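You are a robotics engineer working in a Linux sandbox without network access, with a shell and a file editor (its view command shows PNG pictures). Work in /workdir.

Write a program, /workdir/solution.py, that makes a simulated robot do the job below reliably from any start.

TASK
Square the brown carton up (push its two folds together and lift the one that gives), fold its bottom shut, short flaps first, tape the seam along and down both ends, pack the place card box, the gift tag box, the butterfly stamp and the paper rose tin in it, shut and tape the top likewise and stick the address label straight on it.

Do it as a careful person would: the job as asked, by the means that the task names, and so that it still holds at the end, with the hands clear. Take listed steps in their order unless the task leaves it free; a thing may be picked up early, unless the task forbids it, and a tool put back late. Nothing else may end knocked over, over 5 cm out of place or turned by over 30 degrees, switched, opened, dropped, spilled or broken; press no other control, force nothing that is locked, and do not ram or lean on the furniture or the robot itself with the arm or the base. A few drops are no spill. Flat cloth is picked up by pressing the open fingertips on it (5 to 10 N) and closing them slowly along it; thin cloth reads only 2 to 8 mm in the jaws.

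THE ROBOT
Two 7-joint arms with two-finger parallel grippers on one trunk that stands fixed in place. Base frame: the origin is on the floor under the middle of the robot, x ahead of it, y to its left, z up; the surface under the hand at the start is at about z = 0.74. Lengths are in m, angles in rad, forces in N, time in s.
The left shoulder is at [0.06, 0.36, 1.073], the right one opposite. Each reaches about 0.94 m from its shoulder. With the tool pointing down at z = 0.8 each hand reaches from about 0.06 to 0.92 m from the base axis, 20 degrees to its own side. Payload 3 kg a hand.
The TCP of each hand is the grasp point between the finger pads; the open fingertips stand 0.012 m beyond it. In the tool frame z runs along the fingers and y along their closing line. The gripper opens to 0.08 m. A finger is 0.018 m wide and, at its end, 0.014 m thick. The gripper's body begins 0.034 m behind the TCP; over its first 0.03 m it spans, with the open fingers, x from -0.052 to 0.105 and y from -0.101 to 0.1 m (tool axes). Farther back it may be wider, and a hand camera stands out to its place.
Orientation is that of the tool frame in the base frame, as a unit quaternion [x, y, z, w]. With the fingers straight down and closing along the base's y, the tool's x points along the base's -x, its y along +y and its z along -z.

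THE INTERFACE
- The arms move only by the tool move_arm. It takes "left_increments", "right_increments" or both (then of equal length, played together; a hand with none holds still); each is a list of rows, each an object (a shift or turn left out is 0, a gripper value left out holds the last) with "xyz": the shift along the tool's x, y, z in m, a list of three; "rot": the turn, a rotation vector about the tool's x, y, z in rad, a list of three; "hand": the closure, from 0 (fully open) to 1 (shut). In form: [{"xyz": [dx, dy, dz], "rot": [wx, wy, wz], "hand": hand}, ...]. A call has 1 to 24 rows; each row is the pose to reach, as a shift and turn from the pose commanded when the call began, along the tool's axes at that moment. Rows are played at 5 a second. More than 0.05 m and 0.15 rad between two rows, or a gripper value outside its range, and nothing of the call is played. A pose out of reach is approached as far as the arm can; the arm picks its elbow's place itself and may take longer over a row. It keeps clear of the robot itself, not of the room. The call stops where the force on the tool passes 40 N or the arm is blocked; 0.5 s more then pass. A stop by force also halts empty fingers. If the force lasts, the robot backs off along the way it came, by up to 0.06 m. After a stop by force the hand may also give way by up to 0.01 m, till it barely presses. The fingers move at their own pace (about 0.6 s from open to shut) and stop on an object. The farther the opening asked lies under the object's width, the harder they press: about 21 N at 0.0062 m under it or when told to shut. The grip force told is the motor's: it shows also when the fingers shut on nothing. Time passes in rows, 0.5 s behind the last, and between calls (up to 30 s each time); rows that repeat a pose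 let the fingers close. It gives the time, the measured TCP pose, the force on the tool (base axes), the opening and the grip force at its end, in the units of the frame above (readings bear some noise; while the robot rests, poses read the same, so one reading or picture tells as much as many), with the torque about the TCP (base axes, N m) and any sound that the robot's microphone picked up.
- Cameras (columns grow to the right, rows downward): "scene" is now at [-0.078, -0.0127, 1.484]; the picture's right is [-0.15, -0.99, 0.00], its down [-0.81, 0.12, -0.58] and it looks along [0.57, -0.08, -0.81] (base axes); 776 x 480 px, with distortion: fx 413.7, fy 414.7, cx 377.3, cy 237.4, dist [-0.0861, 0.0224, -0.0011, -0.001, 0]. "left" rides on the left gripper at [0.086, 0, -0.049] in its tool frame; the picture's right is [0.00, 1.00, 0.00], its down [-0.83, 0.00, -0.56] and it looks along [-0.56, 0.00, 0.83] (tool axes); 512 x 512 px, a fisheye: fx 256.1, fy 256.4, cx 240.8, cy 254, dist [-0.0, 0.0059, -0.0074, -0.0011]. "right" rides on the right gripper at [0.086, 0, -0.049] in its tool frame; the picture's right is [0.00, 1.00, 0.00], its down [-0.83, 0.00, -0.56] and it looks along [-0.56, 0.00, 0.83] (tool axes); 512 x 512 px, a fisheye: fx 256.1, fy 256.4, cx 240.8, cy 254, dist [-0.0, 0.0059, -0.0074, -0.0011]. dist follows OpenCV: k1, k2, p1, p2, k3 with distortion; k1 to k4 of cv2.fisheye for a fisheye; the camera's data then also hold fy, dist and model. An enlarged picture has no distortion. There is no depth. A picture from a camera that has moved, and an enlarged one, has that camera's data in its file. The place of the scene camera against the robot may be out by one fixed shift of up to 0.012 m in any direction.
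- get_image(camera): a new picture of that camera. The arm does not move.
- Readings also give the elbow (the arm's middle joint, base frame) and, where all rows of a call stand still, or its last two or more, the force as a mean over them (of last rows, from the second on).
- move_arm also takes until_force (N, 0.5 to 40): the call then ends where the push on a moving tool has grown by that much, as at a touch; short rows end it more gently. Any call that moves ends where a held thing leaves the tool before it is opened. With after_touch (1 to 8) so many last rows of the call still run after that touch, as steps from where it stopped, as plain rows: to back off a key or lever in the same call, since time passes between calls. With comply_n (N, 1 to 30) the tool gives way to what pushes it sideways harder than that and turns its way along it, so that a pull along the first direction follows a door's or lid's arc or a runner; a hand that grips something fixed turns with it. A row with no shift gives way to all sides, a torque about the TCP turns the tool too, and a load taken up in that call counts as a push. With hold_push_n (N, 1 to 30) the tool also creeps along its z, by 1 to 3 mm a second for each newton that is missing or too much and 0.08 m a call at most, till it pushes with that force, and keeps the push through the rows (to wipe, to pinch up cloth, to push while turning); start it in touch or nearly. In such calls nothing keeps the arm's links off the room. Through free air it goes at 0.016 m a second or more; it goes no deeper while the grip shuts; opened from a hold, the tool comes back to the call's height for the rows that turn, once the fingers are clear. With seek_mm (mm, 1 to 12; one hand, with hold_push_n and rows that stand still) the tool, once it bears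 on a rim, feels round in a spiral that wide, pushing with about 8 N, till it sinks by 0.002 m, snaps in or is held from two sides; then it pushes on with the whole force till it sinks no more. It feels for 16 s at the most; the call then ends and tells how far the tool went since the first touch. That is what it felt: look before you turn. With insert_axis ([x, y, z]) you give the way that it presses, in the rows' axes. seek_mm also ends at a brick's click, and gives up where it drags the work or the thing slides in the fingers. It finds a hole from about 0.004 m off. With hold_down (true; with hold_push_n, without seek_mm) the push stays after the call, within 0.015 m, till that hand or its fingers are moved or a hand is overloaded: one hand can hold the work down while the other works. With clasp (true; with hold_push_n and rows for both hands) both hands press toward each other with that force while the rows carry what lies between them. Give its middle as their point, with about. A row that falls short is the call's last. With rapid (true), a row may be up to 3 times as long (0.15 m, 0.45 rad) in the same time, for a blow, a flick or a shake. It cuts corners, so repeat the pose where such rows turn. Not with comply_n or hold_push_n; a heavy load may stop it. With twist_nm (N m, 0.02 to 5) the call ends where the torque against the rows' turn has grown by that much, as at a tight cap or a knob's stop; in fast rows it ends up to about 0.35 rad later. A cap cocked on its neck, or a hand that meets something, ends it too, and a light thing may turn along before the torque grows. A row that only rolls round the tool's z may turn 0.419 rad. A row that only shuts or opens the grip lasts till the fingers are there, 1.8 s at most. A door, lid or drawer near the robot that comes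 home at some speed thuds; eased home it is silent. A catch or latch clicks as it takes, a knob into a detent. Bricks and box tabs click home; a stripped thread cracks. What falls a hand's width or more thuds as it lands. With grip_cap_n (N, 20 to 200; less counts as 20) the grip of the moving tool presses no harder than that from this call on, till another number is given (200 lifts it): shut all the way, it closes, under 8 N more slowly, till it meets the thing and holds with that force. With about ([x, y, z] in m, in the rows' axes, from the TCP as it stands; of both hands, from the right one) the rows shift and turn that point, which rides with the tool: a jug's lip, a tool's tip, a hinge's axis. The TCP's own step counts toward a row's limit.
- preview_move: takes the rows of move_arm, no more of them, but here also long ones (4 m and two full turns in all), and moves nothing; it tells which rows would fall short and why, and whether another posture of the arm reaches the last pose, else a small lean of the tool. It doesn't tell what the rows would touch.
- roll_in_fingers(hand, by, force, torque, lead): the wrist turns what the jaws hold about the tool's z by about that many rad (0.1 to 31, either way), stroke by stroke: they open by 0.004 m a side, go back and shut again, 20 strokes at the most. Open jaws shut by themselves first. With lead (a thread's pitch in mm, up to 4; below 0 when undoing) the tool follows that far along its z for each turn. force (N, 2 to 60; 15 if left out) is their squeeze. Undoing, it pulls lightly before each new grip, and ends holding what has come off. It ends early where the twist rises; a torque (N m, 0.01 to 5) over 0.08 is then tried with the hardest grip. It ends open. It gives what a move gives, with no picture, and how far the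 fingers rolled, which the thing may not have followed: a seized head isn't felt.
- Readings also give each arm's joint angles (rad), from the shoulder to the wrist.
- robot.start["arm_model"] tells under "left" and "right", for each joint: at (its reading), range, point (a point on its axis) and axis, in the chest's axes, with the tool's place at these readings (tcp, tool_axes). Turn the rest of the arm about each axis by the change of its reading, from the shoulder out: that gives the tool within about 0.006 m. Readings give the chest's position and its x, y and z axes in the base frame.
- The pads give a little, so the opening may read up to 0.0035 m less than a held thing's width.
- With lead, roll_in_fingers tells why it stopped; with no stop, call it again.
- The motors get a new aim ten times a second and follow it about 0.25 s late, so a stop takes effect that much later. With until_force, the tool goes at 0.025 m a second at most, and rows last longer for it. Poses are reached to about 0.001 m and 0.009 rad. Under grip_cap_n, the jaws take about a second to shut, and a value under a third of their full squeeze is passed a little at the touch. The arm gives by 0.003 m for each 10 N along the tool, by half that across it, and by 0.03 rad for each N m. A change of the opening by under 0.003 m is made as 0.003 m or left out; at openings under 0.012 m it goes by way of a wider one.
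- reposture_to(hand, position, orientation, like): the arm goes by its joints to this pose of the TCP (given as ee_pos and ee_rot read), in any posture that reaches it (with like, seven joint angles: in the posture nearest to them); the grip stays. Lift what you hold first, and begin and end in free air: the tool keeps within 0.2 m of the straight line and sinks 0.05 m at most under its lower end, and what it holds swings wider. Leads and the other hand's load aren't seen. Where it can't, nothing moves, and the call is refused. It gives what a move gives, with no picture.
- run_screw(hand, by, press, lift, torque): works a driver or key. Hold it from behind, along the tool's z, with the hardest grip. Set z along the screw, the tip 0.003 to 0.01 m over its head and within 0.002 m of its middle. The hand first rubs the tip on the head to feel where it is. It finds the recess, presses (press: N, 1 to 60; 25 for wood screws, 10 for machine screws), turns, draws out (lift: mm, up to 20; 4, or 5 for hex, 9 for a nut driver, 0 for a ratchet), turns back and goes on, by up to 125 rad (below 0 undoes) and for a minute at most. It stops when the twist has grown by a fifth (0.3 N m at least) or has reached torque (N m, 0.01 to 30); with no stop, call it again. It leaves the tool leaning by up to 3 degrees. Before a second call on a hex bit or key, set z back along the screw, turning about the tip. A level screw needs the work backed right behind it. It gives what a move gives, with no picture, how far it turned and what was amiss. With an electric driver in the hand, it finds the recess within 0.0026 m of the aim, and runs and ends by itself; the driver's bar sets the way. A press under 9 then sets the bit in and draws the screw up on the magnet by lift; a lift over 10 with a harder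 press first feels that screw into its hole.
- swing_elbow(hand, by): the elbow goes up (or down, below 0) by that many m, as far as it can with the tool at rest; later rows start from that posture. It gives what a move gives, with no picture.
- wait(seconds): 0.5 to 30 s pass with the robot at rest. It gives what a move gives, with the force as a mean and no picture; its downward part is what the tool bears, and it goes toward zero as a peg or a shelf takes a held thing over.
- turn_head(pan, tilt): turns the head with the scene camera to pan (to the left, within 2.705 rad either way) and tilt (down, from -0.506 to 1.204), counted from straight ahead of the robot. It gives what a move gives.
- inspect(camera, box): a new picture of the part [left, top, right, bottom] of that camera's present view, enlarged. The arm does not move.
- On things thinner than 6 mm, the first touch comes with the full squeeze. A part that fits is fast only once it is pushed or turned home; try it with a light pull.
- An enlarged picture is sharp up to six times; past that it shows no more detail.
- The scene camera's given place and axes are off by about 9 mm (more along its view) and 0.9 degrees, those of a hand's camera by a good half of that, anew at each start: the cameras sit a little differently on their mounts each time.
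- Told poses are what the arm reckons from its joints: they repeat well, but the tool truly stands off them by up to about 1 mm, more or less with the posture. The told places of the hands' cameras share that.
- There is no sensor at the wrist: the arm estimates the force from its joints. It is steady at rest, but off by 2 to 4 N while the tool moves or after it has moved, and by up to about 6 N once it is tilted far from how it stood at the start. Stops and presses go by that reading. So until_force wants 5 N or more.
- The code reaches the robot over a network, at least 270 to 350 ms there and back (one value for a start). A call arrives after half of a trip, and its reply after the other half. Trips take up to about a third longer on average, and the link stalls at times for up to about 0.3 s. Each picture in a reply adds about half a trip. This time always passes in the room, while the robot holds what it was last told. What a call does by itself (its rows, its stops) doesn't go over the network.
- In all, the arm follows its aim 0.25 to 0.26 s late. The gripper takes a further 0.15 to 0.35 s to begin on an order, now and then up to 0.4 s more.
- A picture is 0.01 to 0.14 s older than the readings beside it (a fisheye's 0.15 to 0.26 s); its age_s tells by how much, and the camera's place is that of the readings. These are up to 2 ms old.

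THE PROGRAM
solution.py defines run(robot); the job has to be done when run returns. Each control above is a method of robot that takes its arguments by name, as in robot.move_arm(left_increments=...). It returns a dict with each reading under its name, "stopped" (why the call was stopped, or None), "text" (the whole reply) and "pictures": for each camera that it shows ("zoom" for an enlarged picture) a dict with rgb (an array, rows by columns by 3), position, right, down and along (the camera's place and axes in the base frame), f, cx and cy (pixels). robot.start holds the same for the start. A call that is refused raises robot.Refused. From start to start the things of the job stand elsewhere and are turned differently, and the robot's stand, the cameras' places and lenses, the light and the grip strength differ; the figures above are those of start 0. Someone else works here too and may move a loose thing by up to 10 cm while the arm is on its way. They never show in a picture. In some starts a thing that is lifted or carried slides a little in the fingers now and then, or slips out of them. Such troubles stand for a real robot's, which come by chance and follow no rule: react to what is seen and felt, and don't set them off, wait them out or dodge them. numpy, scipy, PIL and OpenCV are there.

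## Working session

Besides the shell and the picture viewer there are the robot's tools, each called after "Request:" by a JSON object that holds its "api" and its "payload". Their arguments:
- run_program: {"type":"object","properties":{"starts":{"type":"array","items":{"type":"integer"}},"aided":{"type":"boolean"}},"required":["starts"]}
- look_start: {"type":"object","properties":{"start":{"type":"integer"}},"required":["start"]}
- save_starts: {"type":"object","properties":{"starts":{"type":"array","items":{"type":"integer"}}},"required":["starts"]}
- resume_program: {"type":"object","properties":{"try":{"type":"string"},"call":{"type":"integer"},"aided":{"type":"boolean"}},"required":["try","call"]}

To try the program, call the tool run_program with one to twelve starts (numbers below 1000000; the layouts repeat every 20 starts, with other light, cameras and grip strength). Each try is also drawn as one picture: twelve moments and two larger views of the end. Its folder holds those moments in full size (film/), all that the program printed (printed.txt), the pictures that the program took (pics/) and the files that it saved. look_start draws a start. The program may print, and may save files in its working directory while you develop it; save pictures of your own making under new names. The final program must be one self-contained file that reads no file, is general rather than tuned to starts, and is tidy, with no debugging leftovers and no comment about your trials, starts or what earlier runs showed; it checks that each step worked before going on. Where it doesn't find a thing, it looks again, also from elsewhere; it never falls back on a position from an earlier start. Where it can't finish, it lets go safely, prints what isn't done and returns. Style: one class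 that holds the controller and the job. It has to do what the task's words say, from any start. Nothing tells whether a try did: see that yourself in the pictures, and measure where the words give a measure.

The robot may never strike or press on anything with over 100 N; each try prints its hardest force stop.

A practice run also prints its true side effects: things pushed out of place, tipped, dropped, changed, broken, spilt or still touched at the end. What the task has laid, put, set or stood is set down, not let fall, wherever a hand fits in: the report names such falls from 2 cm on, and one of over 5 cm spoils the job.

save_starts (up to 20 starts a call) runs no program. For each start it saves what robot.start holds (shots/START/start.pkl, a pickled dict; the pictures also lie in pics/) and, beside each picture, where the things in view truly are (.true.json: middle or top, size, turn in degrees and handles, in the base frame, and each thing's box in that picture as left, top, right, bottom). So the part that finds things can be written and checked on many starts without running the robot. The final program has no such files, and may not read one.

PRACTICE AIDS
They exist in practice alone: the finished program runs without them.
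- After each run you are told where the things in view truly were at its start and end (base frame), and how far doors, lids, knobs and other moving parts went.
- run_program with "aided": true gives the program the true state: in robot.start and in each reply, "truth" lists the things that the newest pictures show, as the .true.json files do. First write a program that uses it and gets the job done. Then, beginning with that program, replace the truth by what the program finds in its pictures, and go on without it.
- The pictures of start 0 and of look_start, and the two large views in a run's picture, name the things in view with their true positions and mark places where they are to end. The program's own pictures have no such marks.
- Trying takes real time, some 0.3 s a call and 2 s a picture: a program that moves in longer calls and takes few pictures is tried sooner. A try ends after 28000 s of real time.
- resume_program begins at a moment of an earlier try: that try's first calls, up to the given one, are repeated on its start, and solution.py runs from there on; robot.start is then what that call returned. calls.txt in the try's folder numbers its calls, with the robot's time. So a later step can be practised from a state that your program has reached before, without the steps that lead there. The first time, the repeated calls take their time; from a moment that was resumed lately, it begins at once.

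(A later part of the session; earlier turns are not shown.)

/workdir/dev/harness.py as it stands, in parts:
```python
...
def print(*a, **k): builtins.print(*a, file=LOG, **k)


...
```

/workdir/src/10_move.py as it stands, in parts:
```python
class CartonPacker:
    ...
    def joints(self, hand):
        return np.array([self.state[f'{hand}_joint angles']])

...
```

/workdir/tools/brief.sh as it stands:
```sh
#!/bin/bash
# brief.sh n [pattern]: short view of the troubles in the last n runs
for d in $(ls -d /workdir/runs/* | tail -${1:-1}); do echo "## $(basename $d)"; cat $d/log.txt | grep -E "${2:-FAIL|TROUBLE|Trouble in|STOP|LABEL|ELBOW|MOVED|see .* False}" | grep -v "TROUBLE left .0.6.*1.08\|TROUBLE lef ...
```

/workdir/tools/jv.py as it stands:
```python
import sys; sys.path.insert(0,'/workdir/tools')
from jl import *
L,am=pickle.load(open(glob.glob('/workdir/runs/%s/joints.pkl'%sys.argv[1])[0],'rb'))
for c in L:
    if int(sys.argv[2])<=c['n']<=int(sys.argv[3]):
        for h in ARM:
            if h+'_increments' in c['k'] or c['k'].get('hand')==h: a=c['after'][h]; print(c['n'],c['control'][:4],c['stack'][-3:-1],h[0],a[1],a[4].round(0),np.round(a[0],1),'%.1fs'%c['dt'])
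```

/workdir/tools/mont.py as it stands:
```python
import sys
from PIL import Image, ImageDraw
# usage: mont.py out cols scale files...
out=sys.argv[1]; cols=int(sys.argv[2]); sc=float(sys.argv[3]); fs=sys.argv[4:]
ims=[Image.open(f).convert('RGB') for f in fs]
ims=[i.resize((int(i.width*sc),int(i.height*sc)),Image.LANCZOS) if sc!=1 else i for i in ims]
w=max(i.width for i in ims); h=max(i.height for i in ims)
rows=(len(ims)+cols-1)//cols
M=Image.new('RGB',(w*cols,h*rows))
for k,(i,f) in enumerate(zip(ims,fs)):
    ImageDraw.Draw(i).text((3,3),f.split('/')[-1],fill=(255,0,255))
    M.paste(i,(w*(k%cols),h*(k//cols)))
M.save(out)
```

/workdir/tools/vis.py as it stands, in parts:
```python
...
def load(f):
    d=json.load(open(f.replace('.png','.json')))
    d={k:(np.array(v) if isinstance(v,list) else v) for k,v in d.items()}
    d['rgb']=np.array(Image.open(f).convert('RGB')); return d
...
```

```bash
cd /workdir; tools/brief.sh 10 "FAIL|TROUBLE|Trouble|STOP|LABEL|ELBOW|MOVED|repose" 14
```

```text
## 091_start100
 #399 STOP stopped in row 15 (right hand): the held thing left the tool [tape_half, stroke, take_gun, move]
TROUBLE at call 399 t 870 [tape_half:1347, stroke:1316, take_gun:1233, move:332, check_loads:349]
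TROUBLE left [0.445 0.092 0.862] [-0.2 -0.1 7.1] [-1.02 1.08 1.33 2.48 -1.1 0.68 -0.71]
TROUBLE right [ 0.374 -0.251 1.058] [ 0.1 4. -2.8] [-1.64 1.44 1.81 2.48 -0.36 1.5 -2.37]
Trouble: the gun slipped out of the right hand.
TROUBLE at call 416 t 899 [find_stray:632, find:619]
TROUBLE right [ 0.6 -0.399 1.08 ] [-0.9 0.7 -1.2] [-1.57 0.58 1.7 2.04 -0.62 1.26 0.37]
Trouble: the upturned gun is not to be seen.
TROUBLE at call 430 t 918 [find_stray:632, find:619]
TROUBLE right [ 0.599 -0.4 1.08 ] [ 0.7 2.8 -0.8] [-1.57 0.64 1.71 2.04 -0.66 1.28 0.39]
Trouble: the upturned gun is not to be seen.
FAILED at call 435 RuntimeError(gave up: tape the top) []
## 091_start101
 #303 STOP stopped in row 6 (left hand): the force on the tool changed by as much as was asked [grasp, play, move]
 #307 MOVED butterfly stamp [-30.9 68.5 -2.2] err butter 0.0 -0.7 -0.5 [pack, grasp]
LABEL off [ 2. -3. 2.] yaw 0.0 [0.845, 0.845]
## 091_start102
 #331 MOVED paper rose tin [-53.2 40.6 0. ] err paper 0.0 0.9 0.0 [pack, grasp]
LABEL off [6. 2. 2.] yaw -1.0 [0.845, 0.845]
## 091_start103
 #68 MOVED carton [-10.4 37.3 -14.2] err carton -2.9 -0.7 0.8 [fold_flaps, fold_long_flaps, approach]
 #73 MOVED carton [-10.7 37.6 -14.6] err carton -3.2 -0.4 0.4 [fold_flaps, fold_long_flaps, approach, find]
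 #279 STOP stopped in row 7 (left hand): the force on the tool changed by as much as was asked [grasp, play, move]
 #283 MOVED place card box [29.1 7.4 2.9] err place -0.3 -1.1 0.3 [pack, grasp]
 #288 STOP stopped in row 8 (left hand): the force on the tool changed by as much as was asked [grasp, play, move]
 #294 STOP stopped in row 8 (left hand): the force on the tool changed by as much as was asked [grasp, play, move]
 #300 STOP stopped in row 8 (left hand): the force on the tool changed by as much as was asked [grasp, play, move]
LABEL off [ 1. -5. 2.] yaw 1.0 [0.845, 0.845]
## 091_start104
 #262 STOP stopped in row 7 (left hand): the force on the tool passed its limit at 40 N (the readings are from after the stop); the [attempt, spread_flaps, play, move]
TROUBLE at call 262 t 600 [spread_flaps:1149, play:912, move:339]
TROUBLE left [0.6 0.078 0.916] [-5.3 0.2 2.4] [-0.29 0.96 1.05 1.48 -0.6 1.6 0.58]
TROUBLE right [0.44 0.121 0.917] [3.9 1.7 4.2] [ 0.74 0.37 0.24 2.04 -0.81 0.75 1.84]
Trouble: stopped in row 7 (left hand): the force on the tool passed its limit at 40 N (the readings are from after the stop) 
 #341 STOP stopped in row 6 (left hand): the held thing left the tool [approach, hover, rise, move]
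TROUBLE at call 341 t 771 [pack:1394, approach:929, hover:918, rise:445, move:332, check_loads:349]
TROUBLE left [0.706 0.394 1.049] [-0.9 -3. 1.7] [-0.8 0.67 1.03 1.48 -0.57 1.5 0.02]
Trouble: the paper rose tin slipped out of the left hand.
 #419 repose right [carry, prepare] [ 1.3 -1. -1. 2.4 -1.2 1. -2.3] it found no way there; nothing moved
 #420 repose right [carry, prepare] [-1.9 0.9 2.1 2.5 -1.2 0.9 -2.3] it found no way there; nothing moved
 #421 repose right [carry, prepare] [-1.5 1.5 2.1 2.4 -1.5 1.5 -2.2] it found no way there; nothing moved
TROUBLE at call 424 t 945 [tape_half:1348, put_gun_down:1243, play:912, move:339]
TROUBLE left [0.521 0.175 0.859] [-1.2 -1.7 18.1] [-1.15 1.2 1.34 2.33 -1.06 0.87 -0.95]
## 091_start105
TROUBLE at call 119 t 290 [tape_half:1347, stroke:1318, roll:1313, move:339]
TROUBLE left [0.546 0.26 0.933] [-2. -0.7 11.7] [-1.38 1.24 1.54 2.28 -0.94 1.11 -1.1 ]
TROUBLE right [0.514 0.116 1.133] [ 0.5 2.6 -1.6] [ 2.86 -1.24 -1.58 1.36 -0.19 1.49 -2.1 ]
Trouble: the right hand fell short of its pose.
TROUBLE at call 151 t 368 [tape_half:1347, stroke:1318, roll:1313, move:339]
TROUBLE left [0.547 0.259 0.933] [-1.6 -0.3 10.1] [-1.37 1.24 1.54 2.28 -0.93 1.11 -1.11]
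TROUBLE right [0.513 0.116 1.133] [ 1.5 2.9 -5.2] [ 2.86 -1.25 -1.57 1.37 -0.19 1.49 -2.1 ]
Trouble: the right hand fell short of its pose.
TROUBLE at call 183 t 448 [tape_half:1347, stroke:1318, roll:1313, move:339]
TROUBLE left [0.546 0.26 0.933] [ 1.7 -1.8 11.4] [-1.37 1.24 1.54 2.28 -0.93 1.11 -1.11]
TROUBLE right [0.513 0.116 1.134] [-0.1 2. -2.9] [ 2.86 -1.25 -1.58 1.36 -0.18 1.49 -2.1 ]
Trouble: the right hand fell short of its pose.
FAILED at call 195 RuntimeError(gave up: tape the bottom) []
## 091_start106
 #68 MOVED carton [-13.2 34.5 -15.4] err carton -1.7 -3.5 0.6 [fold_flaps, fold_long_flaps, approach]
 #73 MOVED carton [-12.5 34.5 -15.1] err carton -1.0 -3.5 0.9 [fold_flaps, fold_long_flaps, approach, find]
 #170 STOP stopped in row 5 (left hand): the held thing left the tool [attempt, turn_on, move]
LABEL off [ 8. -4. 2.] yaw 0.0 [0.845, 0.845]
## 091_start107
LABEL off [-4. -2. 2.] yaw 0.0 [0.845, 0.845]
## 091_start108
 #287 MOVED gift tag box [-83.2 19.8 -0.3] err gift t -0.2 -0.5 0.0 [pack, grasp]
LABEL off [ 4. -3. 2.] yaw 0.0 [0.845, 0.845]
## 091_start109
LABEL off [ 2. -3. 2.] yaw 1.0 [0.845, 0.845]
```

```bash
cd /workdir; ls runs/091_start100/pics | tail -22 | grep png | tr '\n' ' '; python3 - <<'EOF'
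import pickle,glob
for f in sorted(glob.glob('/workdir/runs/091_start100/look_find_stray*')):
    p,pl,tr,_,_=pickle.load(open(f,'rb')); print(f[-12:],tr['red parcel tape gun'])
EOF
python3 tools/mont.py /tmp/m.png 2 0.8 $(ls runs/091_start100/pics/*scene.png | tail -1) $(ls runs/091_start100/pics/*right.png | tail -1)
```

```text
458_scene.png 459_zoom.png 462_scene.png 464_right.png 468_scene.png 473_scene.png 474_zoom.png 477_scene.png 479_right.png 482_scene.png 487_scene.png tray_407.pkl {'name': 'red parcel tape gun', 'centre': [0.309, -0.15, 0.786], 'size': [0.307, 0.125, 0.058], 'yaw': 7.0, 'tilt': 90, 'foot_top_z': [0.663, 0.908], 'handles': [[0.218, -0.161, 0.761]]}
tray_422.pkl {'name': 'red parcel tape gun', 'centre': [0.31, -0.15, 0.785], 'size': [0.307, 0.125, 0.058], 'yaw': 7.0, 'tilt': 90, 'foot_top_z': [0.661, 0.909], 'handles': [[0.219, -0.161, 0.759]]}
```

View /tmp/m.png

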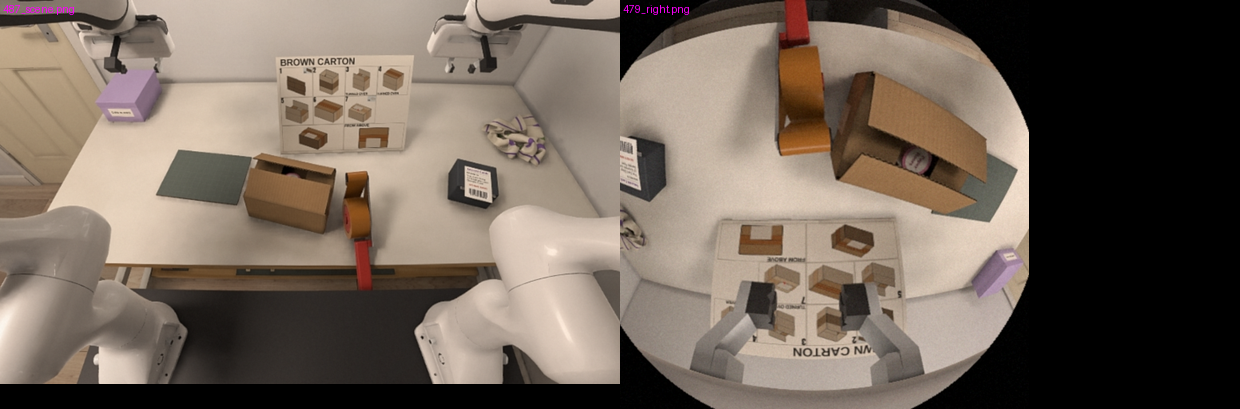

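```bash
cd /workdir; grep -n "STRAIN" runs/091_start105/log.txt | head -5 | cut -c1-160; python3 tools/jv.py 091_start105 100 120 | cut -c1-170 | head -30; cat tools/cmp.py | head -30
```

```text
100 move ['grasp', 'hover'] r [ 0.459 -0.198  0.878] [ 1. -0.  1.] [-0.9  0.4  1.3  2.4 -0.5  0.9  0.6] 4.7s
102 move ['grasp', 'play'] r [ 0.469 -0.198  0.826] [1. 1. 1.] [-0.7  0.6  1.1  2.4 -0.6  0.9  0.6] 1.9s
103 move ['grasp', 'play'] r [ 0.459 -0.199  0.788] [ 1.  1. -1.] [-0.7  0.6  0.9  2.4 -0.7  0.8  0.7] 2.8s
105 move ['grasp', 'grip'] r [ 0.459 -0.199  0.788] [ 0.  1. -1.] [-0.7  0.6  0.9  2.4 -0.7  0.8  0.7] 2.7s
106 move ['slide_gun', 'play'] r [ 0.468 -0.17   0.788] [-2. -1. 10.] [-0.6  0.7  0.9  2.3 -0.7  0.8  0.7] 2.0s
107 move ['slide_gun', 'grip'] r [ 0.469 -0.17   0.788] [-2.  1. -0.] [-0.6  0.7  0.9  2.3 -0.7  0.8  0.7] 2.4s
108 move ['slide_gun', 'shift'] r [ 0.468 -0.17   0.818] [ 0.  1. -1.] [-0.6  0.6  1.   2.3 -0.7  0.9  0.6] 1.1s
109 move ['hover', 'rise'] r [ 0.467 -0.169  1.05 ] [ 1.  0. -1.] [-1.4  0.5  1.9  2.2 -0.3  1.4  0.5] 2.0s
110 repo ['hover', 'prepare'] r [ 0.493 -0.166  1.05 ] [-0.  0. -1.] [ 1.6 -0.9 -1.2  2.6 -1.5  0.9 -2. ] 6.4s
111 move ['grasp', 'hover'] r [ 0.481 -0.166  0.868] [-2.  1.  0.] [ 2.  -0.9 -1.7  2.6 -2.1  0.7 -1.6] 2.5s
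113 move ['grasp', 'play'] r [ 0.459 -0.17   0.812] [-3.  0.  1.] [ 2.1 -1.  -1.9  2.6 -2.3  0.8 -1.4] 1.9s
114 move ['grasp', 'play'] r [ 0.481 -0.165  0.778] [-4.  1.  0.] [ 2.2 -1.  -2.   2.5 -2.4  0.8 -1.4] 2.4s
116 move ['grasp', 'grip'] r [ 0.481 -0.165  0.778] [-3.  1.  0.] [ 2.2 -1.  -2.   2.5 -2.4  0.8 -1.4] 3.0s
117 move ['take_gun', 'shift'] r [ 0.481 -0.164  0.818] [-1.  2. -6.] [ 2.1 -1.  -1.9  2.6 -2.3  0.8 -1.5] 2.1s
118 move ['stroke', 'take_gun'] r [ 0.462 -0.075  1.149] [ 2.  2. -4.] [ 2.2 -1.4 -1.4  2.  -0.2  1.4 -2.3] 3.7s
119 move ['stroke', 'roll'] r [0.514 0.116 1.133] [ 0.  3. -2.] [ 2.9 -1.2 -1.6  1.4 -0.2  1.5 -2.1] 1.9s
"""cmp.py run from to [hand]: min-norm prediction against the real joints"""
import sys; sys.path.insert(0,'/workdir/tools')
exec(open('/workdir/tools/off.py').read())
d=glob.glob('/workdir/runs/%s*'%sys.argv[1])[0]; J,arms=pickle.load(open(d+'/joints.pkl','rb'))
s=CartonPacker.__new__(CartonPacker); s.arms=arms; s.wall=-0.9; s.state={'chest position':[0,0,1.073]}
h=sys.argv[4] if len(sys.argv)>4 else 'right'
for j in J:
    if int(sys.argv[2])<=j['n']<=int(sys.argv[3]) and h+'_increments' in j['k']:
        q,p,r=j['before'][h]; R=Rotation.from_quat(r); q=np.array([q]); least=9
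        for row in j['k'][h+'_increments']:
            for _ in range(3): q,l=s.toward(h,q,(p+R.apply(row['xyz']),R*Rotation.from_rotvec(row['rot'])))
            least=np.minimum(least,l[0])
        print(j['n'],j['stack'][-3:-1],'real',np.round(j['after'][h][0],1),'sim',q[0].round(1),'%.2f k%d'%(least.min(),least.argmin()),'%.1fs'%j['dt'],len(j['k'][h+'_increments']))
```

```bash
cd /workdir; python3 - <<'EOF'
import pickle,numpy as np,glob
np.set_printoptions(precision=1,suppress=True,linewidth=200)
for d in sorted(glob.glob('/workdir/runs/091_*')):
    J,arms=pickle.load(open(d+'/joints.pkl','rb'))
    for j in J:
        if j['control']=='reposture_to' and j['k']['ok']:
            h=j['k']['hand']; a=np.array(j['after'][h][0]); l=np.array(j['k']['like'])
            if a[1]<0 or (np.abs(a-l).max()>0.7 and 'rest' not in j['stack']): print(d[-3:],j['n'],j['stack'][-5:-1],h[0],np.array(j['before'][h][0]),'like',l,'got',a)
EOF
python3 tools/cmp.py 091_start105 111 119
```

```text
100 43 ['open_folds', 'approach', 'hover', 'prepare'] l [-1.6  0.6  1.7  2.  -0.6  1.2  0.4] like [ 0.2 -0.4  0.3  2.6  0.3  0.9  1.9] got [ 0.2 -0.4  0.3  2.6  0.3  0.9  1.9]
100 44 ['open_folds', 'approach', 'hover', 'prepare'] r [-1.6  0.6  1.7  2.  -0.6  1.2  0.4] like [-0.4 -0.6  0.6  2.6  0.5  1.1  1.4] got [-0.4 -0.6  0.6  2.6  0.5  1.1  1.4]
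100 352 ['fold_short_flaps', 'approach', 'hover', 'prepare'] r [-1.6  0.6  1.7  2.  -0.6  1.2  0.4] like [ 0.5 -0.5 -0.1  2.7  0.6  0.6  0.3] got [ 0.5 -0.5 -0.1  2.7  0.6  0.6  0.2]
101 20 ['slide_flat', 'approach', 'hover', 'prepare'] l [-1.6  0.5  1.7  2.1 -0.6  1.2  0.3] like [ 0.3 -0.2  0.   2.4  0.   1.   2. ] got [ 0.3 -0.2  0.   2.4  0.   1.   2. ]
101 33 ['open_folds', 'approach', 'hover', 'prepare'] l [-1.6  0.6  1.7  2.  -0.6  1.2  0.4] like [-0.1 -0.5  0.2  2.6  0.3  1.   1.6] got [-0.1 -0.5  0.2  2.6  0.3  1.   1.6]
102 34 ['open_folds', 'approach', 'hover', 'prepare'] l [-1.6  0.6  1.7  2.  -0.6  1.2  0.4] like [ 0.1 -0.1  0.1  2.3  0.2  1.   1.7] got [ 0.1 -0.1  0.1  2.3  0.2  1.   1.7]
102 110 ['grasp_gun', 'grasp', 'hover', 'prepare'] r [-1.5  0.5  1.8  2.1 -0.5  1.4  0.5] like [ 1.4 -1.  -1.2  2.6 -1.5  0.9 -2.1] got [ 1.4 -0.9 -1.2  2.6 -1.5  0.8 -2.1]
102 137 ['tape_half', 'put_gun_down', 'carry', 'prepare'] r [ 1.7 -1.2 -1.4  2.1  0.1  1.7 -2.7] like [ 1.4 -1.  -1.   2.5 -1.2  1.  -2.3] got [ 1.3 -1.  -1.   2.5 -1.2  1.  -2.3]
102 380 ['grasp_gun', 'grasp', 'hover', 'prepare'] r [-1.6  0.6  1.7  2.  -0.6  1.2  0.4] like [ 1.4 -1.  -1.2  2.6 -1.5  0.9 -2.1] got [ 1.4 -0.9 -1.2  2.6 -1.5  0.8 -2.1]
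102 407 ['tape_half', 'put_gun_down', 'carry', 'prepare'] r [ 1.8 -1.1 -1.5  2.   0.2  1.7 -2.8] like [ 1.4 -1.  -1.   2.5 -1.2  1.  -2.3] got [ 1.3 -1.  -1.   2.5 -1.2  1.  -2.3]
102 464 ['grasp_gun', 'grasp', 'hover', 'prepare'] r [-1.6  0.6  1.7  2.  -0.6  1.2  0.4] like [ 1.4 -1.  -1.2  2.6 -1.5  0.9 -2.1] got [ 1.4 -0.9 -1.2  2.6 -1.5  0.8 -2.1]
102 492 ['tape_half', 'put_gun_down', 'carry', 'prepare'] r [ 1.7 -1.1 -1.4  2.1  0.1  1.6 -2.7] like [ 1.4 -1.  -1.   2.5 -1.2  1.  -2.3] got [ 1.3 -1.  -1.   2.5 -1.2  1.  -2.3]
104 33 ['open_folds', 'approach', 'hover', 'prepare'] l [-1.6  0.6  1.7  2.  -0.6  1.2  0.4] like [ 0.3 -0.3 -0.   2.5  0.2  0.9  1.9] got [ 0.3 -0.3 -0.   2.5  0.2  0.9  1.9]
104 34 ['open_folds', 'approach', 'hover', 'prepare'] r [-1.6  0.6  1.7  2.  -0.6  1.2  0.4] like [ 1.  -0.1 -0.7  2.2  0.1  1.   1.7] got [ 1.  -0.1 -0.6  2.2  0.1  1.   1.7]
104 396 ['grasp_gun', 'grasp', 'hover', 'prepare'] r [-1.6  0.6  1.7  2.  -0.6  1.3  0.4] like [ 1.4 -1.  -1.2  2.6 -1.5  0.8 -2.2] got [ 1.4 -1.  -1.2  2.6 -1.5  0.8 -2.2]
104 422 ['tape_half', 'put_gun_down', 'carry', 'prepare'] r [ 1.7 -1.2 -1.3  2.2  0.1  1.6 -2.7] like [-0.1 -0.5  0.2  2.6  0.1  0.5 -3.2] got [-0.  -0.5  0.1  2.5  0.1  0.5 -3.2]
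104 429 ['let_go', 'put_gun_down', 'carry', 'prepare'] r [ 0.7 -0.6 -0.7  2.6 -0.7  0.6 -2.8] like [ 1.2 -0.8 -0.9  2.5 -1.1  0.8 -2.4] got [ 1.1 -0.8 -0.9  2.5 -1.   0.8 -2.4]
104 486 ['grasp_gun', 'grasp', 'hover', 'prepare'] r [-1.6  0.6  1.7  2.  -0.6  1.3  0.4] like [ 1.4 -1.  -1.2  2.6 -1.5  0.8 -2.2] got [ 1.4 -1.  -1.2  2.6 -1.5  0.8 -2.2]
104 513 ['tape_half', 'put_gun_down', 'carry', 'prepare'] r [ 1.7 -1.2 -1.4  2.2  0.1  1.6 -2.7] like [ 1.3 -1.  -1.   2.4 -1.3  1.  -2.3] got [ 1.3 -1.  -1.   2.4 -1.2  1.  -2.3]
105 21 ['slide_flat', 'approach', 'hover', 'prepare'] l [-1.6  0.5  1.7  2.  -0.6  1.2  0.3] like [ 0.  -0.2  0.   2.3  0.   1.   1.5] got [ 0.  -0.2  0.1  2.3  0.   1.   1.5]
105 34 ['open_folds', 'approach', 'hover', 'prepare'] l [-1.6  0.6  1.7  2.  -0.6  1.2  0.4] like [-0.3 -0.3  0.3  2.5  0.3  1.   1.4] got [-0.3 -0.3  0.3  2.5  0.3  1.   1.4]
105 110 ['grasp_gun', 'grasp', 'hover', 'prepare'] r [-1.4  0.5  1.9  2.2 -0.3  1.4  0.5] like [ 1.7 -1.  -1.2  2.6 -1.5  0.9 -2. ] got [ 1.6 -0.9 -1.2  2.6 -1.5  0.9 -2. ]
105 142 ['grasp_gun', 'grasp', 'hover', 'prepare'] r [-1.6  0.6  1.7  2.  -0.6  1.2  0.4] like [ 1.7 -1.  -1.2  2.6 -1.5  0.9 -2. ] got [ 1.6 -0.9 -1.1  2.6 -1.5  0.9 -2. ]
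105 174 ['grasp_gun', 'grasp', 'hover', 'prepare'] r [-1.6  0.6  1.7  2.  -0.6  1.2  0.4] like [ 1.7 -1.  -1.2  2.6 -1.5  0.9 -2. ] got [ 1.6 -0.9 -1.1  2.6 -1.5  0.9 -2. ]
107 21 ['slide_flat', 'approach', 'hover', 'prepare'] l [-1.6  0.6  1.7  2.  -0.6  1.2  0.3] like [ 0.5 -0.1 -0.1  2.2 -0.   1.   1.9] got [ 0.4 -0.1 -0.   2.2 -0.   1.   1.9]
107 34 ['open_folds', 'approach', 'hover', 'prepare'] l [-1.6  0.6  1.7  2.  -0.6  1.2  0.4] like [ 0.1 -0.3  0.2  2.4  0.2  1.   1.7] got [ 0.1 -0.3  0.2  2.4  0.2  1.   1.7]
107 109 ['grasp_gun', 'grasp', 'hover', 'prepare'] r [-1.7  0.6  2.   2.3 -0.4  1.4  0.7] like [ 1.4 -1.  -1.2  2.6 -1.5  1.  -1.9] got [ 1.3 -0.9 -1.1  2.6 -1.5  0.9 -1.9]
107 134 ['tape_half', 'put_gun_down', 'carry', 'prepare'] r [ 1.6 -1.2 -1.3  2.2  0.1  1.6 -2.7] like [ 1.1 -0.8 -0.8  2.5 -1.1  0.9 -2.1] got [ 1.1 -0.8 -0.8  2.5 -1.   0.9 -2.2]
108 34 ['open_folds', 'approach', 'hover', 'prepare'] l [-1.6  0.6  1.7  2.  -0.6  1.2  0.4] like [-0.1 -0.1  0.2  2.3  0.2  1.   1.5] got [-0.1 -0.1  0.3  2.3  0.2  1.   1.5]
108 366 ['grasp_gun', 'grasp', 'hover', 'prepare'] r [-1.6  0.6  1.7  2.  -0.6  1.3  0.4] like [ 1.4 -1.  -1.2  2.6 -1.5  0.9 -2.1] got [ 1.4 -0.9 -1.2  2.6 -1.5  0.8 -2.1]
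108 393 ['tape_half', 'put_gun_down', 'carry', 'prepare'] r [ 1.7 -1.2 -1.4  2.1  0.1  1.7 -2.7] like [ 1.3 -1.  -1.   2.5 -1.2  1.  -2.3] got [ 1.3 -0.9 -0.9  2.5 -1.1  0.9 -2.3]
108 451 ['grasp_gun', 'grasp', 'hover', 'prepare'] r [-1.6  0.6  1.7  2.  -0.6  1.3  0.4] like [ 1.4 -1.  -1.2  2.6 -1.5  0.9 -2.2] got [ 1.4 -1.  -1.2  2.6 -1.5  0.8 -2.2]
108 480 ['tape_half', 'put_gun_down', 'carry', 'prepare'] r [ 1.6 -1.2 -1.4  2.2  0.1  1.6 -2.7] like [ 1.4 -1.  -1.   2.5 -1.2  1.  -2.3] got [ 1.3 -1.  -1.   2.5 -1.2  1.  -2.3]
109 34 ['open_folds', 'approach', 'hover', 'prepare'] l [-1.6  0.6  1.7  2.  -0.6  1.3  0.3] like [ 0.3 -0.4  0.   2.5  0.2  0.9  1.9] got [ 0.3 -0.4  0.   2.5  0.2  0.9  1.9]
109 35 ['open_folds', 'approach', 'hover', 'prepare'] r [-1.6  0.6  1.7  2.  -0.6  1.2  0.4] like [ 0.9 -0.3 -0.6  2.4 -0.   0.9  1.9] got [ 0.9 -0.3 -0.6  2.4  0.   0.9  1.8]
109 376 ['grasp_gun', 'grasp', 'hover', 'prepare'] r [-1.6  0.6  1.7  2.  -0.6  1.3  0.4] like [ 1.4 -1.  -1.2  2.6 -1.5  0.9 -2.1] got [ 1.3 -0.9 -1.2  2.6 -1.5  0.8 -2.1]
109 401 ['tape_half', 'put_gun_down', 'carry', 'prepare'] r [ 1.7 -1.1 -1.4  2.1  0.2  1.6 -2.8] like [ 1.2 -0.9 -0.9  2.5 -1.1  0.9 -2.3] got [ 1.2 -0.9 -0.9  2.5 -1.1  0.9 -2.3]
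111 ['grasp', 'hover'] real [ 2.  -0.9 -1.7  2.6 -2.1  0.7 -1.6] sim [ 2.  -0.9 -1.8  2.6 -2.1  0.7 -1.5] 0.33 k17 2.5s 7
113 ['grasp', 'play'] real [ 2.1 -1.  -1.9  2.6 -2.3  0.8 -1.4] sim [ 2.1 -1.  -1.9  2.6 -2.3  0.8 -1.4] 0.40 k10 1.9s 2
114 ['grasp', 'play'] real [ 2.2 -1.  -2.   2.5 -2.4  0.8 -1.4] sim [ 2.2 -1.  -2.   2.5 -2.4  0.8 -1.4] 0.41 k10 2.4s 8
116 ['grasp', 'grip'] real [ 2.2 -1.  -2.   2.5 -2.4  0.8 -1.4] sim [ 2.2 -1.  -2.   2.5 -2.4  0.8 -1.4] 0.46 k4 3.0s 4
117 ['take_gun', 'shift'] real [ 2.1 -1.  -1.9  2.6 -2.3  0.8 -1.5] sim [ 2.1 -1.  -1.9  2.6 -2.3  0.8 -1.5] 0.46 k10 2.1s 6
118 ['stroke', 'take_gun'] real [ 2.2 -1.4 -1.4  2.  -0.2  1.4 -2.3] sim [ 2.2 -1.3 -1.4  2.  -0.1  1.4 -2.3] 0.39 k17 3.7s 14
119 ['stroke', 'roll'] real [ 2.9 -1.2 -1.6  1.4 -0.2  1.5 -2.1] sim [ 3.  -1.2 -1.6  1.2 -0.2  1.5 -2.1] -0.11 k7 1.9s 5
```

```bash
cd /workdir; cat tools/off.py | head -30; python3 tools/jv.py 091_start104 416 432 | cut -c1-150; python3 tools/jv.py 091_start101 112 140 | grep -v press | cut -c1-150
```

```text
import sys,glob,json,pickle,time
from PIL import Image
exec(''.join(open(f).read() for f in sorted(glob.glob('/workdir/src/*.py'))))
np.set_printoptions(precision=3,suppress=True,linewidth=200)
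def packer(run,stage):
    s=CartonPacker.__new__(CartonPacker); s.held={}; s.shapes=[]; s.dir=glob.glob('/workdir/runs/%s*'%run)[0]
    d,_,s.truth=pickle.load(open(s.dir+'/state_%s.pkl'%stage,'rb')); s.__dict__.update(d); return s
def picture(s,name,camera='scene',attitude=None):
    f=glob.glob(s.dir+'/pics/%s*.png'%name)[0]; p=json.load(open(f[:-4]+'.json')); p={k:np.array(v) if isinstance(v,list) else v for k,v in p.items()}
    p['rgb']=np.array(Image.open(f).convert('RGB')); shift,spin=s.mounts[camera]
    if camera!='scene':
        M=np.c_[p['right'],p['down'],p['along']]@np.linalg.inv(np.array([[0,1,0],[-.83,0,-.56],[-.56,0,.83]]).T); shift=M@shift; p['attitude']=Rotation.from_matrix(M)
    p['position']=p['position']+shift; p.update({a:spin.apply(p[a]) for a in AXES}); p['white']=s.whites[camera]; return p
def draw(s,p,pts,im=None,col=(0,255,0)):
    im=p['rgb'].copy() if im is None else im
    for c,r in s.project(p,pts).T: cv2.circle(im,(int(round(c)),int(round(r))),1,col,-1)
    return im
def save(ims,cols=2,sc=1):
    ims=[cv2.resize(i,None,fx=sc,fy=sc,interpolation=cv2.INTER_AREA) for i in ims]; h=max(i.shape[0] for i in ims); w=max(i.shape[1] for i in ims)
    M=np.zeros((h*-(-len(ims)//cols),w*cols,3),np.uint8)
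    for k,i in enumerate(ims): M[k//cols*h:k//cols*h+i.shape[0],k%cols*w:k%cols*w+i.shape[1]]=i
    Image.fromarray(M).save('/tmp/m.png')
416 move ['stroke', 'roll'] r [ 0.43  -0.185  0.853] [-0.  2. -2.] [ 1.9 -1.5 -2.   2.2 -0.2  1.3 -3.3] 3.5s
417 move ['stroke', 'roll'] r [ 0.422 -0.216  1.015] [-0.  2. -3.] [ 1.7 -1.2 -1.6  2.3 -0.   1.4 -2.9] 2.6s
418 move ['carry', 'rise'] r [ 0.422 -0.216  1.151] [-1.  0. -3.] [ 1.7 -1.2 -1.3  2.2  0.1  1.6 -2.7] 1.7s
419 repo ['carry', 'prepare'] r [ 0.422 -0.216  1.151] [-1.  0. -3.] [ 1.7 -1.2 -1.3  2.2  0.1  1.6 -2.7] 0.0s
420 repo ['carry', 'prepare'] r [ 0.422 -0.216  1.151] [-1.  0. -3.] [ 1.7 -1.2 -1.3  2.2  0.1  1.6 -2.7] 0.0s
421 repo ['carry', 'prepare'] r [ 0.422 -0.216  1.151] [-1.  0. -3.] [ 1.7 -1.2 -1.3  2.2  0.1  1.6 -2.7] 0.0s
422 repo ['carry', 'prepare'] r [ 0.555 -0.313  1.15 ] [ 1.  2. -4.] [-0.  -0.5  0.1  2.5  0.1  0.5 -3.2] 5.0s
423 move ['put_gun_down', 'carry'] r [ 0.557 -0.314  0.818] [ 1.  0. -2.] [ 0.   0.5  0.1  2.6  0.1 -0.6 -3.2] 3.0s
424 move ['put_gun_down', 'play'] r [ 0.556 -0.314  0.813] [-1.  2. -4.] [ 0.1  0.5  0.   2.6  0.1 -0.6 -3.2] 1.2s
426 move ['let_go', 'shift'] r [ 0.541 -0.372  0.874] [ 1.  2. -6.] [-0.1  0.2  0.   2.8 -0.2 -0.4 -3.1] 3.2s
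427 move ['carry', 'rise'] r [ 0.543 -0.371  1.151] [-1.  1. -3.] [ 0.7 -0.6 -0.7  2.6 -0.7  0.6 -2.8] 4.1s
428 repo ['carry', 'prepare'] r [ 0.543 -0.371  1.151] [-1.  1. -3.] [ 0.7 -0.6 -0.7  2.6 -0.7  0.6 -2.8] 0.0s
429 repo ['carry', 'prepare'] r [ 0.554 -0.313  1.15 ] [ 2.  1. -3.] [ 1.1 -0.8 -0.9  2.5 -1.   0.8 -2.4] 3.0s
430 move ['put_gun_down', 'carry'] r [ 0.556 -0.314  0.819] [ 1.  2. -4.] [ 1.9 -0.8 -2.1  2.4 -2.3  0.5 -1.5] 3.4s
431 move ['put_gun_down', 'play'] r [ 0.555 -0.314  0.787] [-0. -0. -2.] [ 2.  -0.9 -2.1  2.4 -2.4  0.6 -1.4] 1.9s
432 move ['put_gun_down', 'play'] r [ 0.556 -0.314  0.778] [0. 1. 2.] [ 2.  -0.9 -2.1  2.4 -2.4  0.6 -1.4] 1.9s
115 move ['stroke', 'roll'] r [ 0.511 -0.149  1.067] [ 0. -1.  1.] [-1.1  1.3  1.6  1.9 -0.1  1.5 -2.6] 5.0s
116 move ['stroke', 'roll'] r [ 0.495 -0.207  0.998] [ 2. -0. -7.] [-1.2  1.4  1.4  2.  -0.1  1.5 -3.1] 5.6s
117 move ['stroke', 'roll'] r [ 0.493 -0.218  0.977] [ 1. -1. -6.] [-1.2  1.5  1.4  2.  -0.1  1.5 -3.2] 2.4s
123 move ['stroke', 'roll'] r [ 0.492 -0.218  0.928] [ 3. -2. -6.] [-1.2  1.5  1.3  2.  -0.1  1.5 -3.3] 3.6s
124 move ['stroke', 'roll'] r [ 0.483 -0.256  1.088] [ 1. -1. -7.] [-1.3  1.1  1.6  2.   0.   1.7 -2.8] 2.7s
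125 move ['carry', 'rise'] r [ 0.483 -0.255  1.15 ] [ 4. -1. -5.] [-1.3  1.1  1.7  1.9  0.1  1.7 -2.8] 1.4s
126 move ['put_gun_down', 'carry'] r [ 0.44  -0.236  0.818] [ 0. -1. -4.] [-2.3 -0.2  2.6  2.6 -2.7  0.2 -0.1] 4.8s
127 move ['put_gun_down', 'play'] r [ 0.44  -0.237  0.786] [-1.  0. -4.] [-2.3 -0.3  2.7  2.6 -2.8  0.3  0.1] 1.9s
128 move ['put_gun_down', 'play'] r [ 0.44  -0.237  0.778] [-2.  0.  4.] [-2.3 -0.4  2.7  2.5 -2.8  0.3  0.1] 2.1s
129 move ['put_gun_down', 'grip'] r [ 0.439 -0.237  0.778] [-1.  1.  1.] [-2.3 -0.4  2.7  2.5 -2.8  0.3  0.1] 2.3s
130 move ['tape_half', 'put_gun_down'] r [ 0.406 -0.237  0.825] [-1. -1. -2.] [-2.1 -0.1  2.5  2.7 -2.6  0.3 -0.2] 1.5s
131 move ['release_flaps', 'shift'] l [0.579 0.143 0.986] [1. 0. 1.] [-1.1  1.1  1.6  2.1 -0.8  1.1 -1. ] 2.3s
132 move ['tape_half', 'rest'] l [0.579 0.242 1.079] [2. 0. 2.] [-1.3  1.1  1.8  2.1 -0.7  1.3 -1.1] 2.3s
133 repo ['<lambda>', 'tape_half'] l [0.6  0.4  1.08] [ 0. -2.  1.] [-1.6  0.6  1.7  2.  -0.6  1.2  0.4] 3.0s
134 move ['tape_half', 'rest'] l [0.6  0.4  1.08] [-1. -1.  1.] [-1.6  0.6  1.7  2.  -0.6  1.2  0.4] 1.1s
135 move ['hover', 'rise'] r [ 0.514 -0.237  1.05 ] [-0.  0. -3.] [-2.2  0.5  2.4  2.7 -1.1  0.5 -2. ] 2.0s
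136 move ['taped', 'hover'] r [ 0.522 -0.071  1.02 ] [-1.  0. -2.] [-1.8 -0.1  2.3  2.1  0.1  0.9 -0.8] 4.2s
138 move ['leave', 'rest'] l [0.6   0.4   1.079] [2. 1. 1.] [-1.6  0.6  1.7  2.  -0.6  1.2  0.4] 3.1s
138 move ['leave', 'rest'] r [ 0.522 -0.171  1.08 ] [-1. -0. -2.] [-1.9  0.2  2.3  2.2 -0.2  1.1 -0.8] 3.1s
139 repo ['tape_half', 'leave'] r [ 0.6   -0.401  1.08 ] [-1.  1. -2.] [-1.6  0.6  1.7  2.  -0.6  1.2  0.4] 2.6s
140 move ['leave', 'rest'] l [0.6  0.4  1.08] [0. 1. 1.] [-1.6  0.6  1.7  2.  -0.6  1.2  0.4] 1.0s
140 move ['leave', 'rest'] r [ 0.6   -0.399  1.08 ] [-0.  1. -2.] [-1.6  0.6  1.7  2.  -0.6  1.2  0.4] 1.0s
```

```bash
cd /workdir; cat src/40_carton.py | head -150; cat tools/ksim.py | head -60
```

```text
    # ------------------------------------------------------------------ squaring up and turning over

    def play(self, place, *steps, **options):
        return self.move(*course(place, steps), **options)

    def hover(self, place, step, height, gap, onward=()):
        """Comes down to some way above a step, in a posture in which the arms can take it and the onward ones."""
        goal = placed(place, shifted(step, height * Z))
        above = overhead(goal)
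        self.rise(goal)
        for hand in goal:
            steps = [other for other in (goal, placed(place, step), *onward) if hand in other]
            self.prepare(hand, above[hand], [*steps, overhead(steps[-1])])
        self.move(above, above, goal, gap=gap)

    def approach(self, name, step, height, gap, onward=()):
        """Hovers over a thing and looks whether it is still there; if not, finds it anew and comes again."""
        hidden = False
        for _ in range(4):
            place = self.places[name]
            self.hover(place, step, height, gap, onward)
            shows = self.see(name, self.look('scene', place), shown=0.5)
            if apart(self.places[name], place) < 0.014 and (shows or hidden):
                self.places[name] = place
                return place
            self.rest()
            self.places[name] = place
            hidden = apart(self.find(name), place) < 0.014
        raise RuntimeError(f'the {name} does not stay in one place')

    def squaring_place(self, things, tolerance=0.0):
        """Where the hands have most room and reach to square the carton up, and that room.

        It is the carton's own place if that nearly does."""
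        place = self.places['flat carton']
        places = self.grid(place, np.arange(-10, 11) * 0.01, np.arange(-16, 17) * 0.005, np.arange(-9, 10) * 5)
        hands = self.swept(self.squaring())
        room = np.min([self.room(hands, places, things),
                       self.room_to_slide(block(*BULK['flat carton'][0][:4], 0, count=10), place, places, things),
                       self.room(self.beads(block(-0.07, 0.07, -0.26, 0.11, 0, count=3)), places, ['table edge'])], axis=0)
        strain = (np.maximum(np.abs(places[:, 3] - 4) - 14, 0) / 500 + np.maximum(np.abs(places[:, 0] - 0.51) - 0.09, 0) / 4
                  + self.cramp([shifted(self.clasp(STAND_UP, 0, 0.03), -0.08 * Y)], places, 0.36) / 4)
        way = apart(places, place)
        merit = np.minimum(room, 0.013) - strain - 0.03 * way
        best = way.argmin() if merit[way.argmin()] > merit.max() - tolerance else merit.argmax()
        return places[best], room[best]

    def make_room(self):
        """Slides the gun aside if it is too near the carton for the one hand or too near the shoulder for the other."""
        things = set(self.around_carton())
        cramp = self.cramp([self.at_gun(*GUN_HELD)], self.places['gun'][None], GUN_SPAN)
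        if self.squaring_place(things)[1] < 0.003 or cramp > 0.03:
            work = self.swept(course(self.squaring_place(things - {'gun'})[0], self.squaring()))
            self.slide_gun(lambda: self.gun_stand([self.at_gun(*GUN_HELD)], 'flat carton', work=work))

    def slide_flat(self, tolerance):
        """Slides the flat carton to where it is best squared up."""
        for _ in range(3):
            place, goal = self.places['flat carton'], self.squaring_place(self.around_carton(), tolerance)[0]
            if apart(goal, place) == 0:
                return
            there = self.approach('flat carton', self.on_flat(0.0125), 0.07, 0, [placed(goal, self.on_flat(0.0085))])
            if apart(there, place) == 0:
                self.play(place, self.on_flat(0.017), pace=0.02)
                self.play(place, self.on_flat(0.0085), pace=0.003)
                self.play(goal, self.on_flat(0.0085), pace=0.005)
                self.shift(SIDE, 0.02 * Z, pace=0.01)
                self.rest()
                self.places['flat carton'], tolerance = goal, 0.008
                self.find('flat carton')

    def squeeze(self, place):
        """How hard the two hands press toward each other."""
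        return (self.force('left') - self.force('right')) @ heading(place[3] + 90) / 2

    def open_folds(self):
        """Pushes the folds together and lifts the right one. It gives only if the push is level with its crease."""
        for attempt, offset in enumerate((0, 0.001, 0, -0.001, 0.002, 0)):
            self.slide_flat(0.008 if attempt else 0.003)
            steps = [{**step, **shifted({'right': step['right']}, offset * Z)} for step in self.raising()[:6]]
            place = self.places['flat carton']
            onward = course(place, self.raising() + self.overbending())
            if apart(self.approach('flat carton', steps[0], 0.07, 0.048, onward), place) > 0:
                continue
            self.play(place, shifted(steps[0], 0.015 * Z), pace=0.03)
            self.play(place, steps[0], pace=0.004)
            free = self.squeeze(place)
            self.play(place, steps[1], pace=0.005)
            self.play(place, *steps[2:], pace=0.005)
            if 2.5 < self.squeeze(place) - free < 13:
                return place
            if self.squeeze(place) - free > 13:
                self.play(place, *steps[4::-1], pace=0.005)
            self.rest()
            self.find('flat carton')
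        raise RuntimeError('neither fold gives')

    def square_up(self):
        """Opens the flat carton and bends its walls on past upright, as the card springs back."""
        place, steps = self.open_folds(), self.raising()
        self.play(place, *steps[6:], pace=0.01)
        left = {'left': steps[-1]['left']}
        self.play(place, shifted(left, (0, 0.02, 0.002)), pace=0.004)
        self.play(place, shifted(left, (0, 0.04, 0.04)), shifted(left, (0, 0.1, 0.2)))
        self.play(place, *self.overbending()[:6], pace=0.01)
        self.play(place, *self.overbending()[6:], pace=0.01)
        self.shift(['right'], 0.02 * Z, pace=0.006)
        self.shift(['right'], 0.1 * Z - 0.05 * Y, roughly=True)
        del self.places['flat carton']
        self.leave(np.append(spot(place, (0, -0.08, 0)), place[3]), lying(BOTTOM_UP, 87, 83, 79, 75), 0)

    def leave(self, place, shapes, doubt=0.014):
        """Takes the hands away and looks whether the carton has the place and one of the shapes that it should."""
        self.rest()
        self.places['carton'], self.shapes = place, shapes
        if apart(self.find('carton'), place) < doubt:
            self.places['carton'] = place

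    def station(self, mid, *steps):
        """The place with the most room to fold and tape the carton at, and to take these steps too."""
        top = mid + LID
        turning = [placed(np.array([0, 0, 0, yaw]), self.at_corners(diagonal, top - 0.025, 0.02))
                   for diagonal, yaws in ((1, (0, 50, 100)), (-1, (-80, -40, 0))) for yaw in yaws]
        folding = [self.beside_long_flaps(mid + HINGE, SPREAD if mid == UPRIGHT else 0)]
        taping = [self.with_roller(0.113, top, 50), self.with_roller(0.13, top - 0.055, 80)]
        places = self.grid(np.array([0, 0, TABLE, -15]), np.arange(0.4, 0.585, 0.005), np.arange(-0.07, 0.24, 0.005), 0)
        things = self.around_carton()
        room = np.min([self.room(self.swept(turning + folding + list(steps)), places, things),
                       self.room(self.swept(taping), places, set(things) - {'gun'}),
                       self.room(self.beads(disc(0, 0, 0.137, 0, count=48)), places, things),
                       self.room(self.beads(disc(0, 0, 0.118, 0)), places, ['table edge'])], axis=0)
        if mid == UPRIGHT:
            room = np.min([room] + [self.grasps(name, places)[1].max(0) + 0.004 for name in GOODS], axis=0)
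        strain = (0.05 * np.linalg.norm(places[:, :2] - (0.51, 0.05), axis=1)
                  + (self.cramp(turning, places, 0.35) + self.cramp(steps, places, 0.25)) / 4)
        return self.roomiest(places, room, strain)

    def roll_over(self, hold, goal, shapes):
        """Clasps the carton by its end walls, rolls it by a quarter turn away from the robot and sets it down."""
        def rolling(start):
            return [placed(start + (goal - start) * angle / 90, self.clasp(hold, angle, -0.0035, 0.025))
                    for angle in range(0, 91, 6)]

        leaving = [placed(goal, self.clasp(hold, 90, gap, lift)) for gap, lift in ((0.015, 0), (0.02, 0.06), (0.04, 0.12))]
        place = self.approach('carton', self.clasp(hold, 0, 0.03), 0.06, 0.04, rolling(self.places['carton']) + leaving)
        self.play(place, self.clasp(hold, 0, 0.02), pace=0.012)
        free = self.squeeze(place)
        self.play(place, self.clasp(hold, 0, -0.0035), pace=0.004)
        if self.squeeze(place) - free < 2.5:
            raise RuntimeError('the carton is not between the hands')
"""offline kinematic run: ksim.py [layout ...] [-v] [-s first last]"""
import sys,traceback; sys.path.insert(0,'/workdir/tools')
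exec(open('/workdir/tools/off.py').read())
ST=pickle.load(open('/workdir/shots/0/start.pkl','rb'))
class K(CartonPacker):
    def where(s): return [f.name for f in traceback.extract_stack() if f.name not in ('hover','approach','prepare','grasp','grasp_gun','where','move','play','shift','rise','roll','fold','grip','repose','press')][-1]
    def roll_over(s,hold,goal,shapes):
        if '-p' in sys.argv: print('    goal',goal[[0,1,3]],'gun',s.places['gun'][[0,1,3]])
        super().roll_over(hold,goal,shapes)
    def pose(s,h): return s.aim[h]
    def force(s,h): return np.zeros(3)
    def gap(s,h): return s.width
    def grasp(s,name,step,width,*a,**k): s.width=width; return super().grasp(name,step,width,*a,**k)
    def look(s,*a,**k): return None
    def see(s,name,*a,**k): return not (name=='label' and s.held)
    def find(s,name): return s.places[name]
    def squeeze(s,p): s.sq=6-getattr(s,'sq',6); return s.sq if s.where()!='open_folds' or traceback.extract_stack()[-2].line.startswith('free') else 6
    def press(s,h,d,f,most): s.shift([h],0.012*d); return 0.012
    def taped(s,top):
        s.hover(s.places['carton'], {'right': (np.array([0, -0.15, top]), frame(-Z, -Y))}, 0.1, 0.08); s.tp=not getattr(s,'tp',True); return s.tp
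    def leave(s,place,shapes,doubt=0.014): s.sq=6; super().leave(place,shapes,doubt)
    def move(s,*steps,pace=0.045,roughly=False,**k):
        for h in SIDE:
            if not any(h in st for st in steps): continue
            q=np.array([s.state[h+'_joint angles']]); worst=9; low,high=np.transpose(s.arms[h]['range'])
            for row in rows_through({h:s.aim[h]},[st for st in steps if h in st]):
                for _ in range(3): q,l=s.toward(h,q,row[h])
                m=min(np.minimum(q-low,high-q).min(),l[0,16],l[0,17])
                if m<worst: worst,wq,wk=m,q[0],np.r_[l[0,:14],9,9,l[0,16:18]].argmin()
            s.aim[h]=row[h]; s.state[h+'_joint angles']=q[0]; w=s.where()
            if worst<0.03 and not roughly and (w,h) not in s.said: s.said.add((w,h)); print('   !',w,h[0],'%.2f'%worst,'k%d'%wk,wq.round(1))
        return True
    def repose(s,h,pose,like):
        q=np.array([like],float)
        for _ in range(12): q,l=s.toward(h,q,pose)
        s.jump=np.abs(q[0]-s.state[h+'_joint angles']).max(); s.n+=1
        s.aim[h]=pose; s.state[h+'_joint angles']=q[0]; return True
    def strain(s,*a): r=super().strain(*a); s.ls.append(r.min(initial=9)); return r
    def prepare(s,h,pose,steps):
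        s.ls=[]; s.jump=0; super().prepare(h,pose,steps); a=s.ls[0]; best=min(s.ls); q=np.array([s.state[h+'_joint angles']])
        b=s.strain(h,q,s.aim[h],[{h:pose},*steps])[0] if s.jump else a
        if b>1.3 or '-v' in sys.argv and s.jump: print('   ',s.where(),h[0],'%.2f -> %.2f (%.2f)'%(a,b,best),q[0].round(1))
def start(k):
    d=[d for d in sorted(glob.glob('/workdir/runs/0[789]*_start*')+glob.glob('/workdir/runs/1*_start*')) if int(d.split('start')[-1])%20==k and glob.glob(d+'/state_1.pkl')][-1]
    s=K.__new__(K); s.lowering=None; s.stray=None; s.__dict__.update(pickle.load(open(d+'/state_1.pkl','rb'))[0]); s.arms=ST['arm_model']; s.gun_home=s.gun_left=s.places['gun']; s.state={'chest position':ST['chest position']}; s.said=set(); s.wall=-np.array([92,82,87,92,87,77,92,87,87,87,72,92,72,82,87,92,77,92,92,82])[k]/100; s.n=0
    s.aim={h:(np.array([0.6,0.4*SIDE[h],1.08]),DOWN) for h in SIDE}
    for h in SIDE: s.state[h+'_joint angles']=np.array(AT_REST)
    return s
if __name__=='__main__':
    for k in [int(a) for a in sys.argv[1:] if a.isdigit()] or range(20):
        s=start(k); t=time.time(); print('layout',k)
        for what,*acts in s.steps()[1:]:
            for a in acts:
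                try: a()
                except RuntimeError as e: print('   ERR',what,e)
        if '-v' in sys.argv: print('   %.0f s'%(time.time()-t),s.n,'reposes')
```

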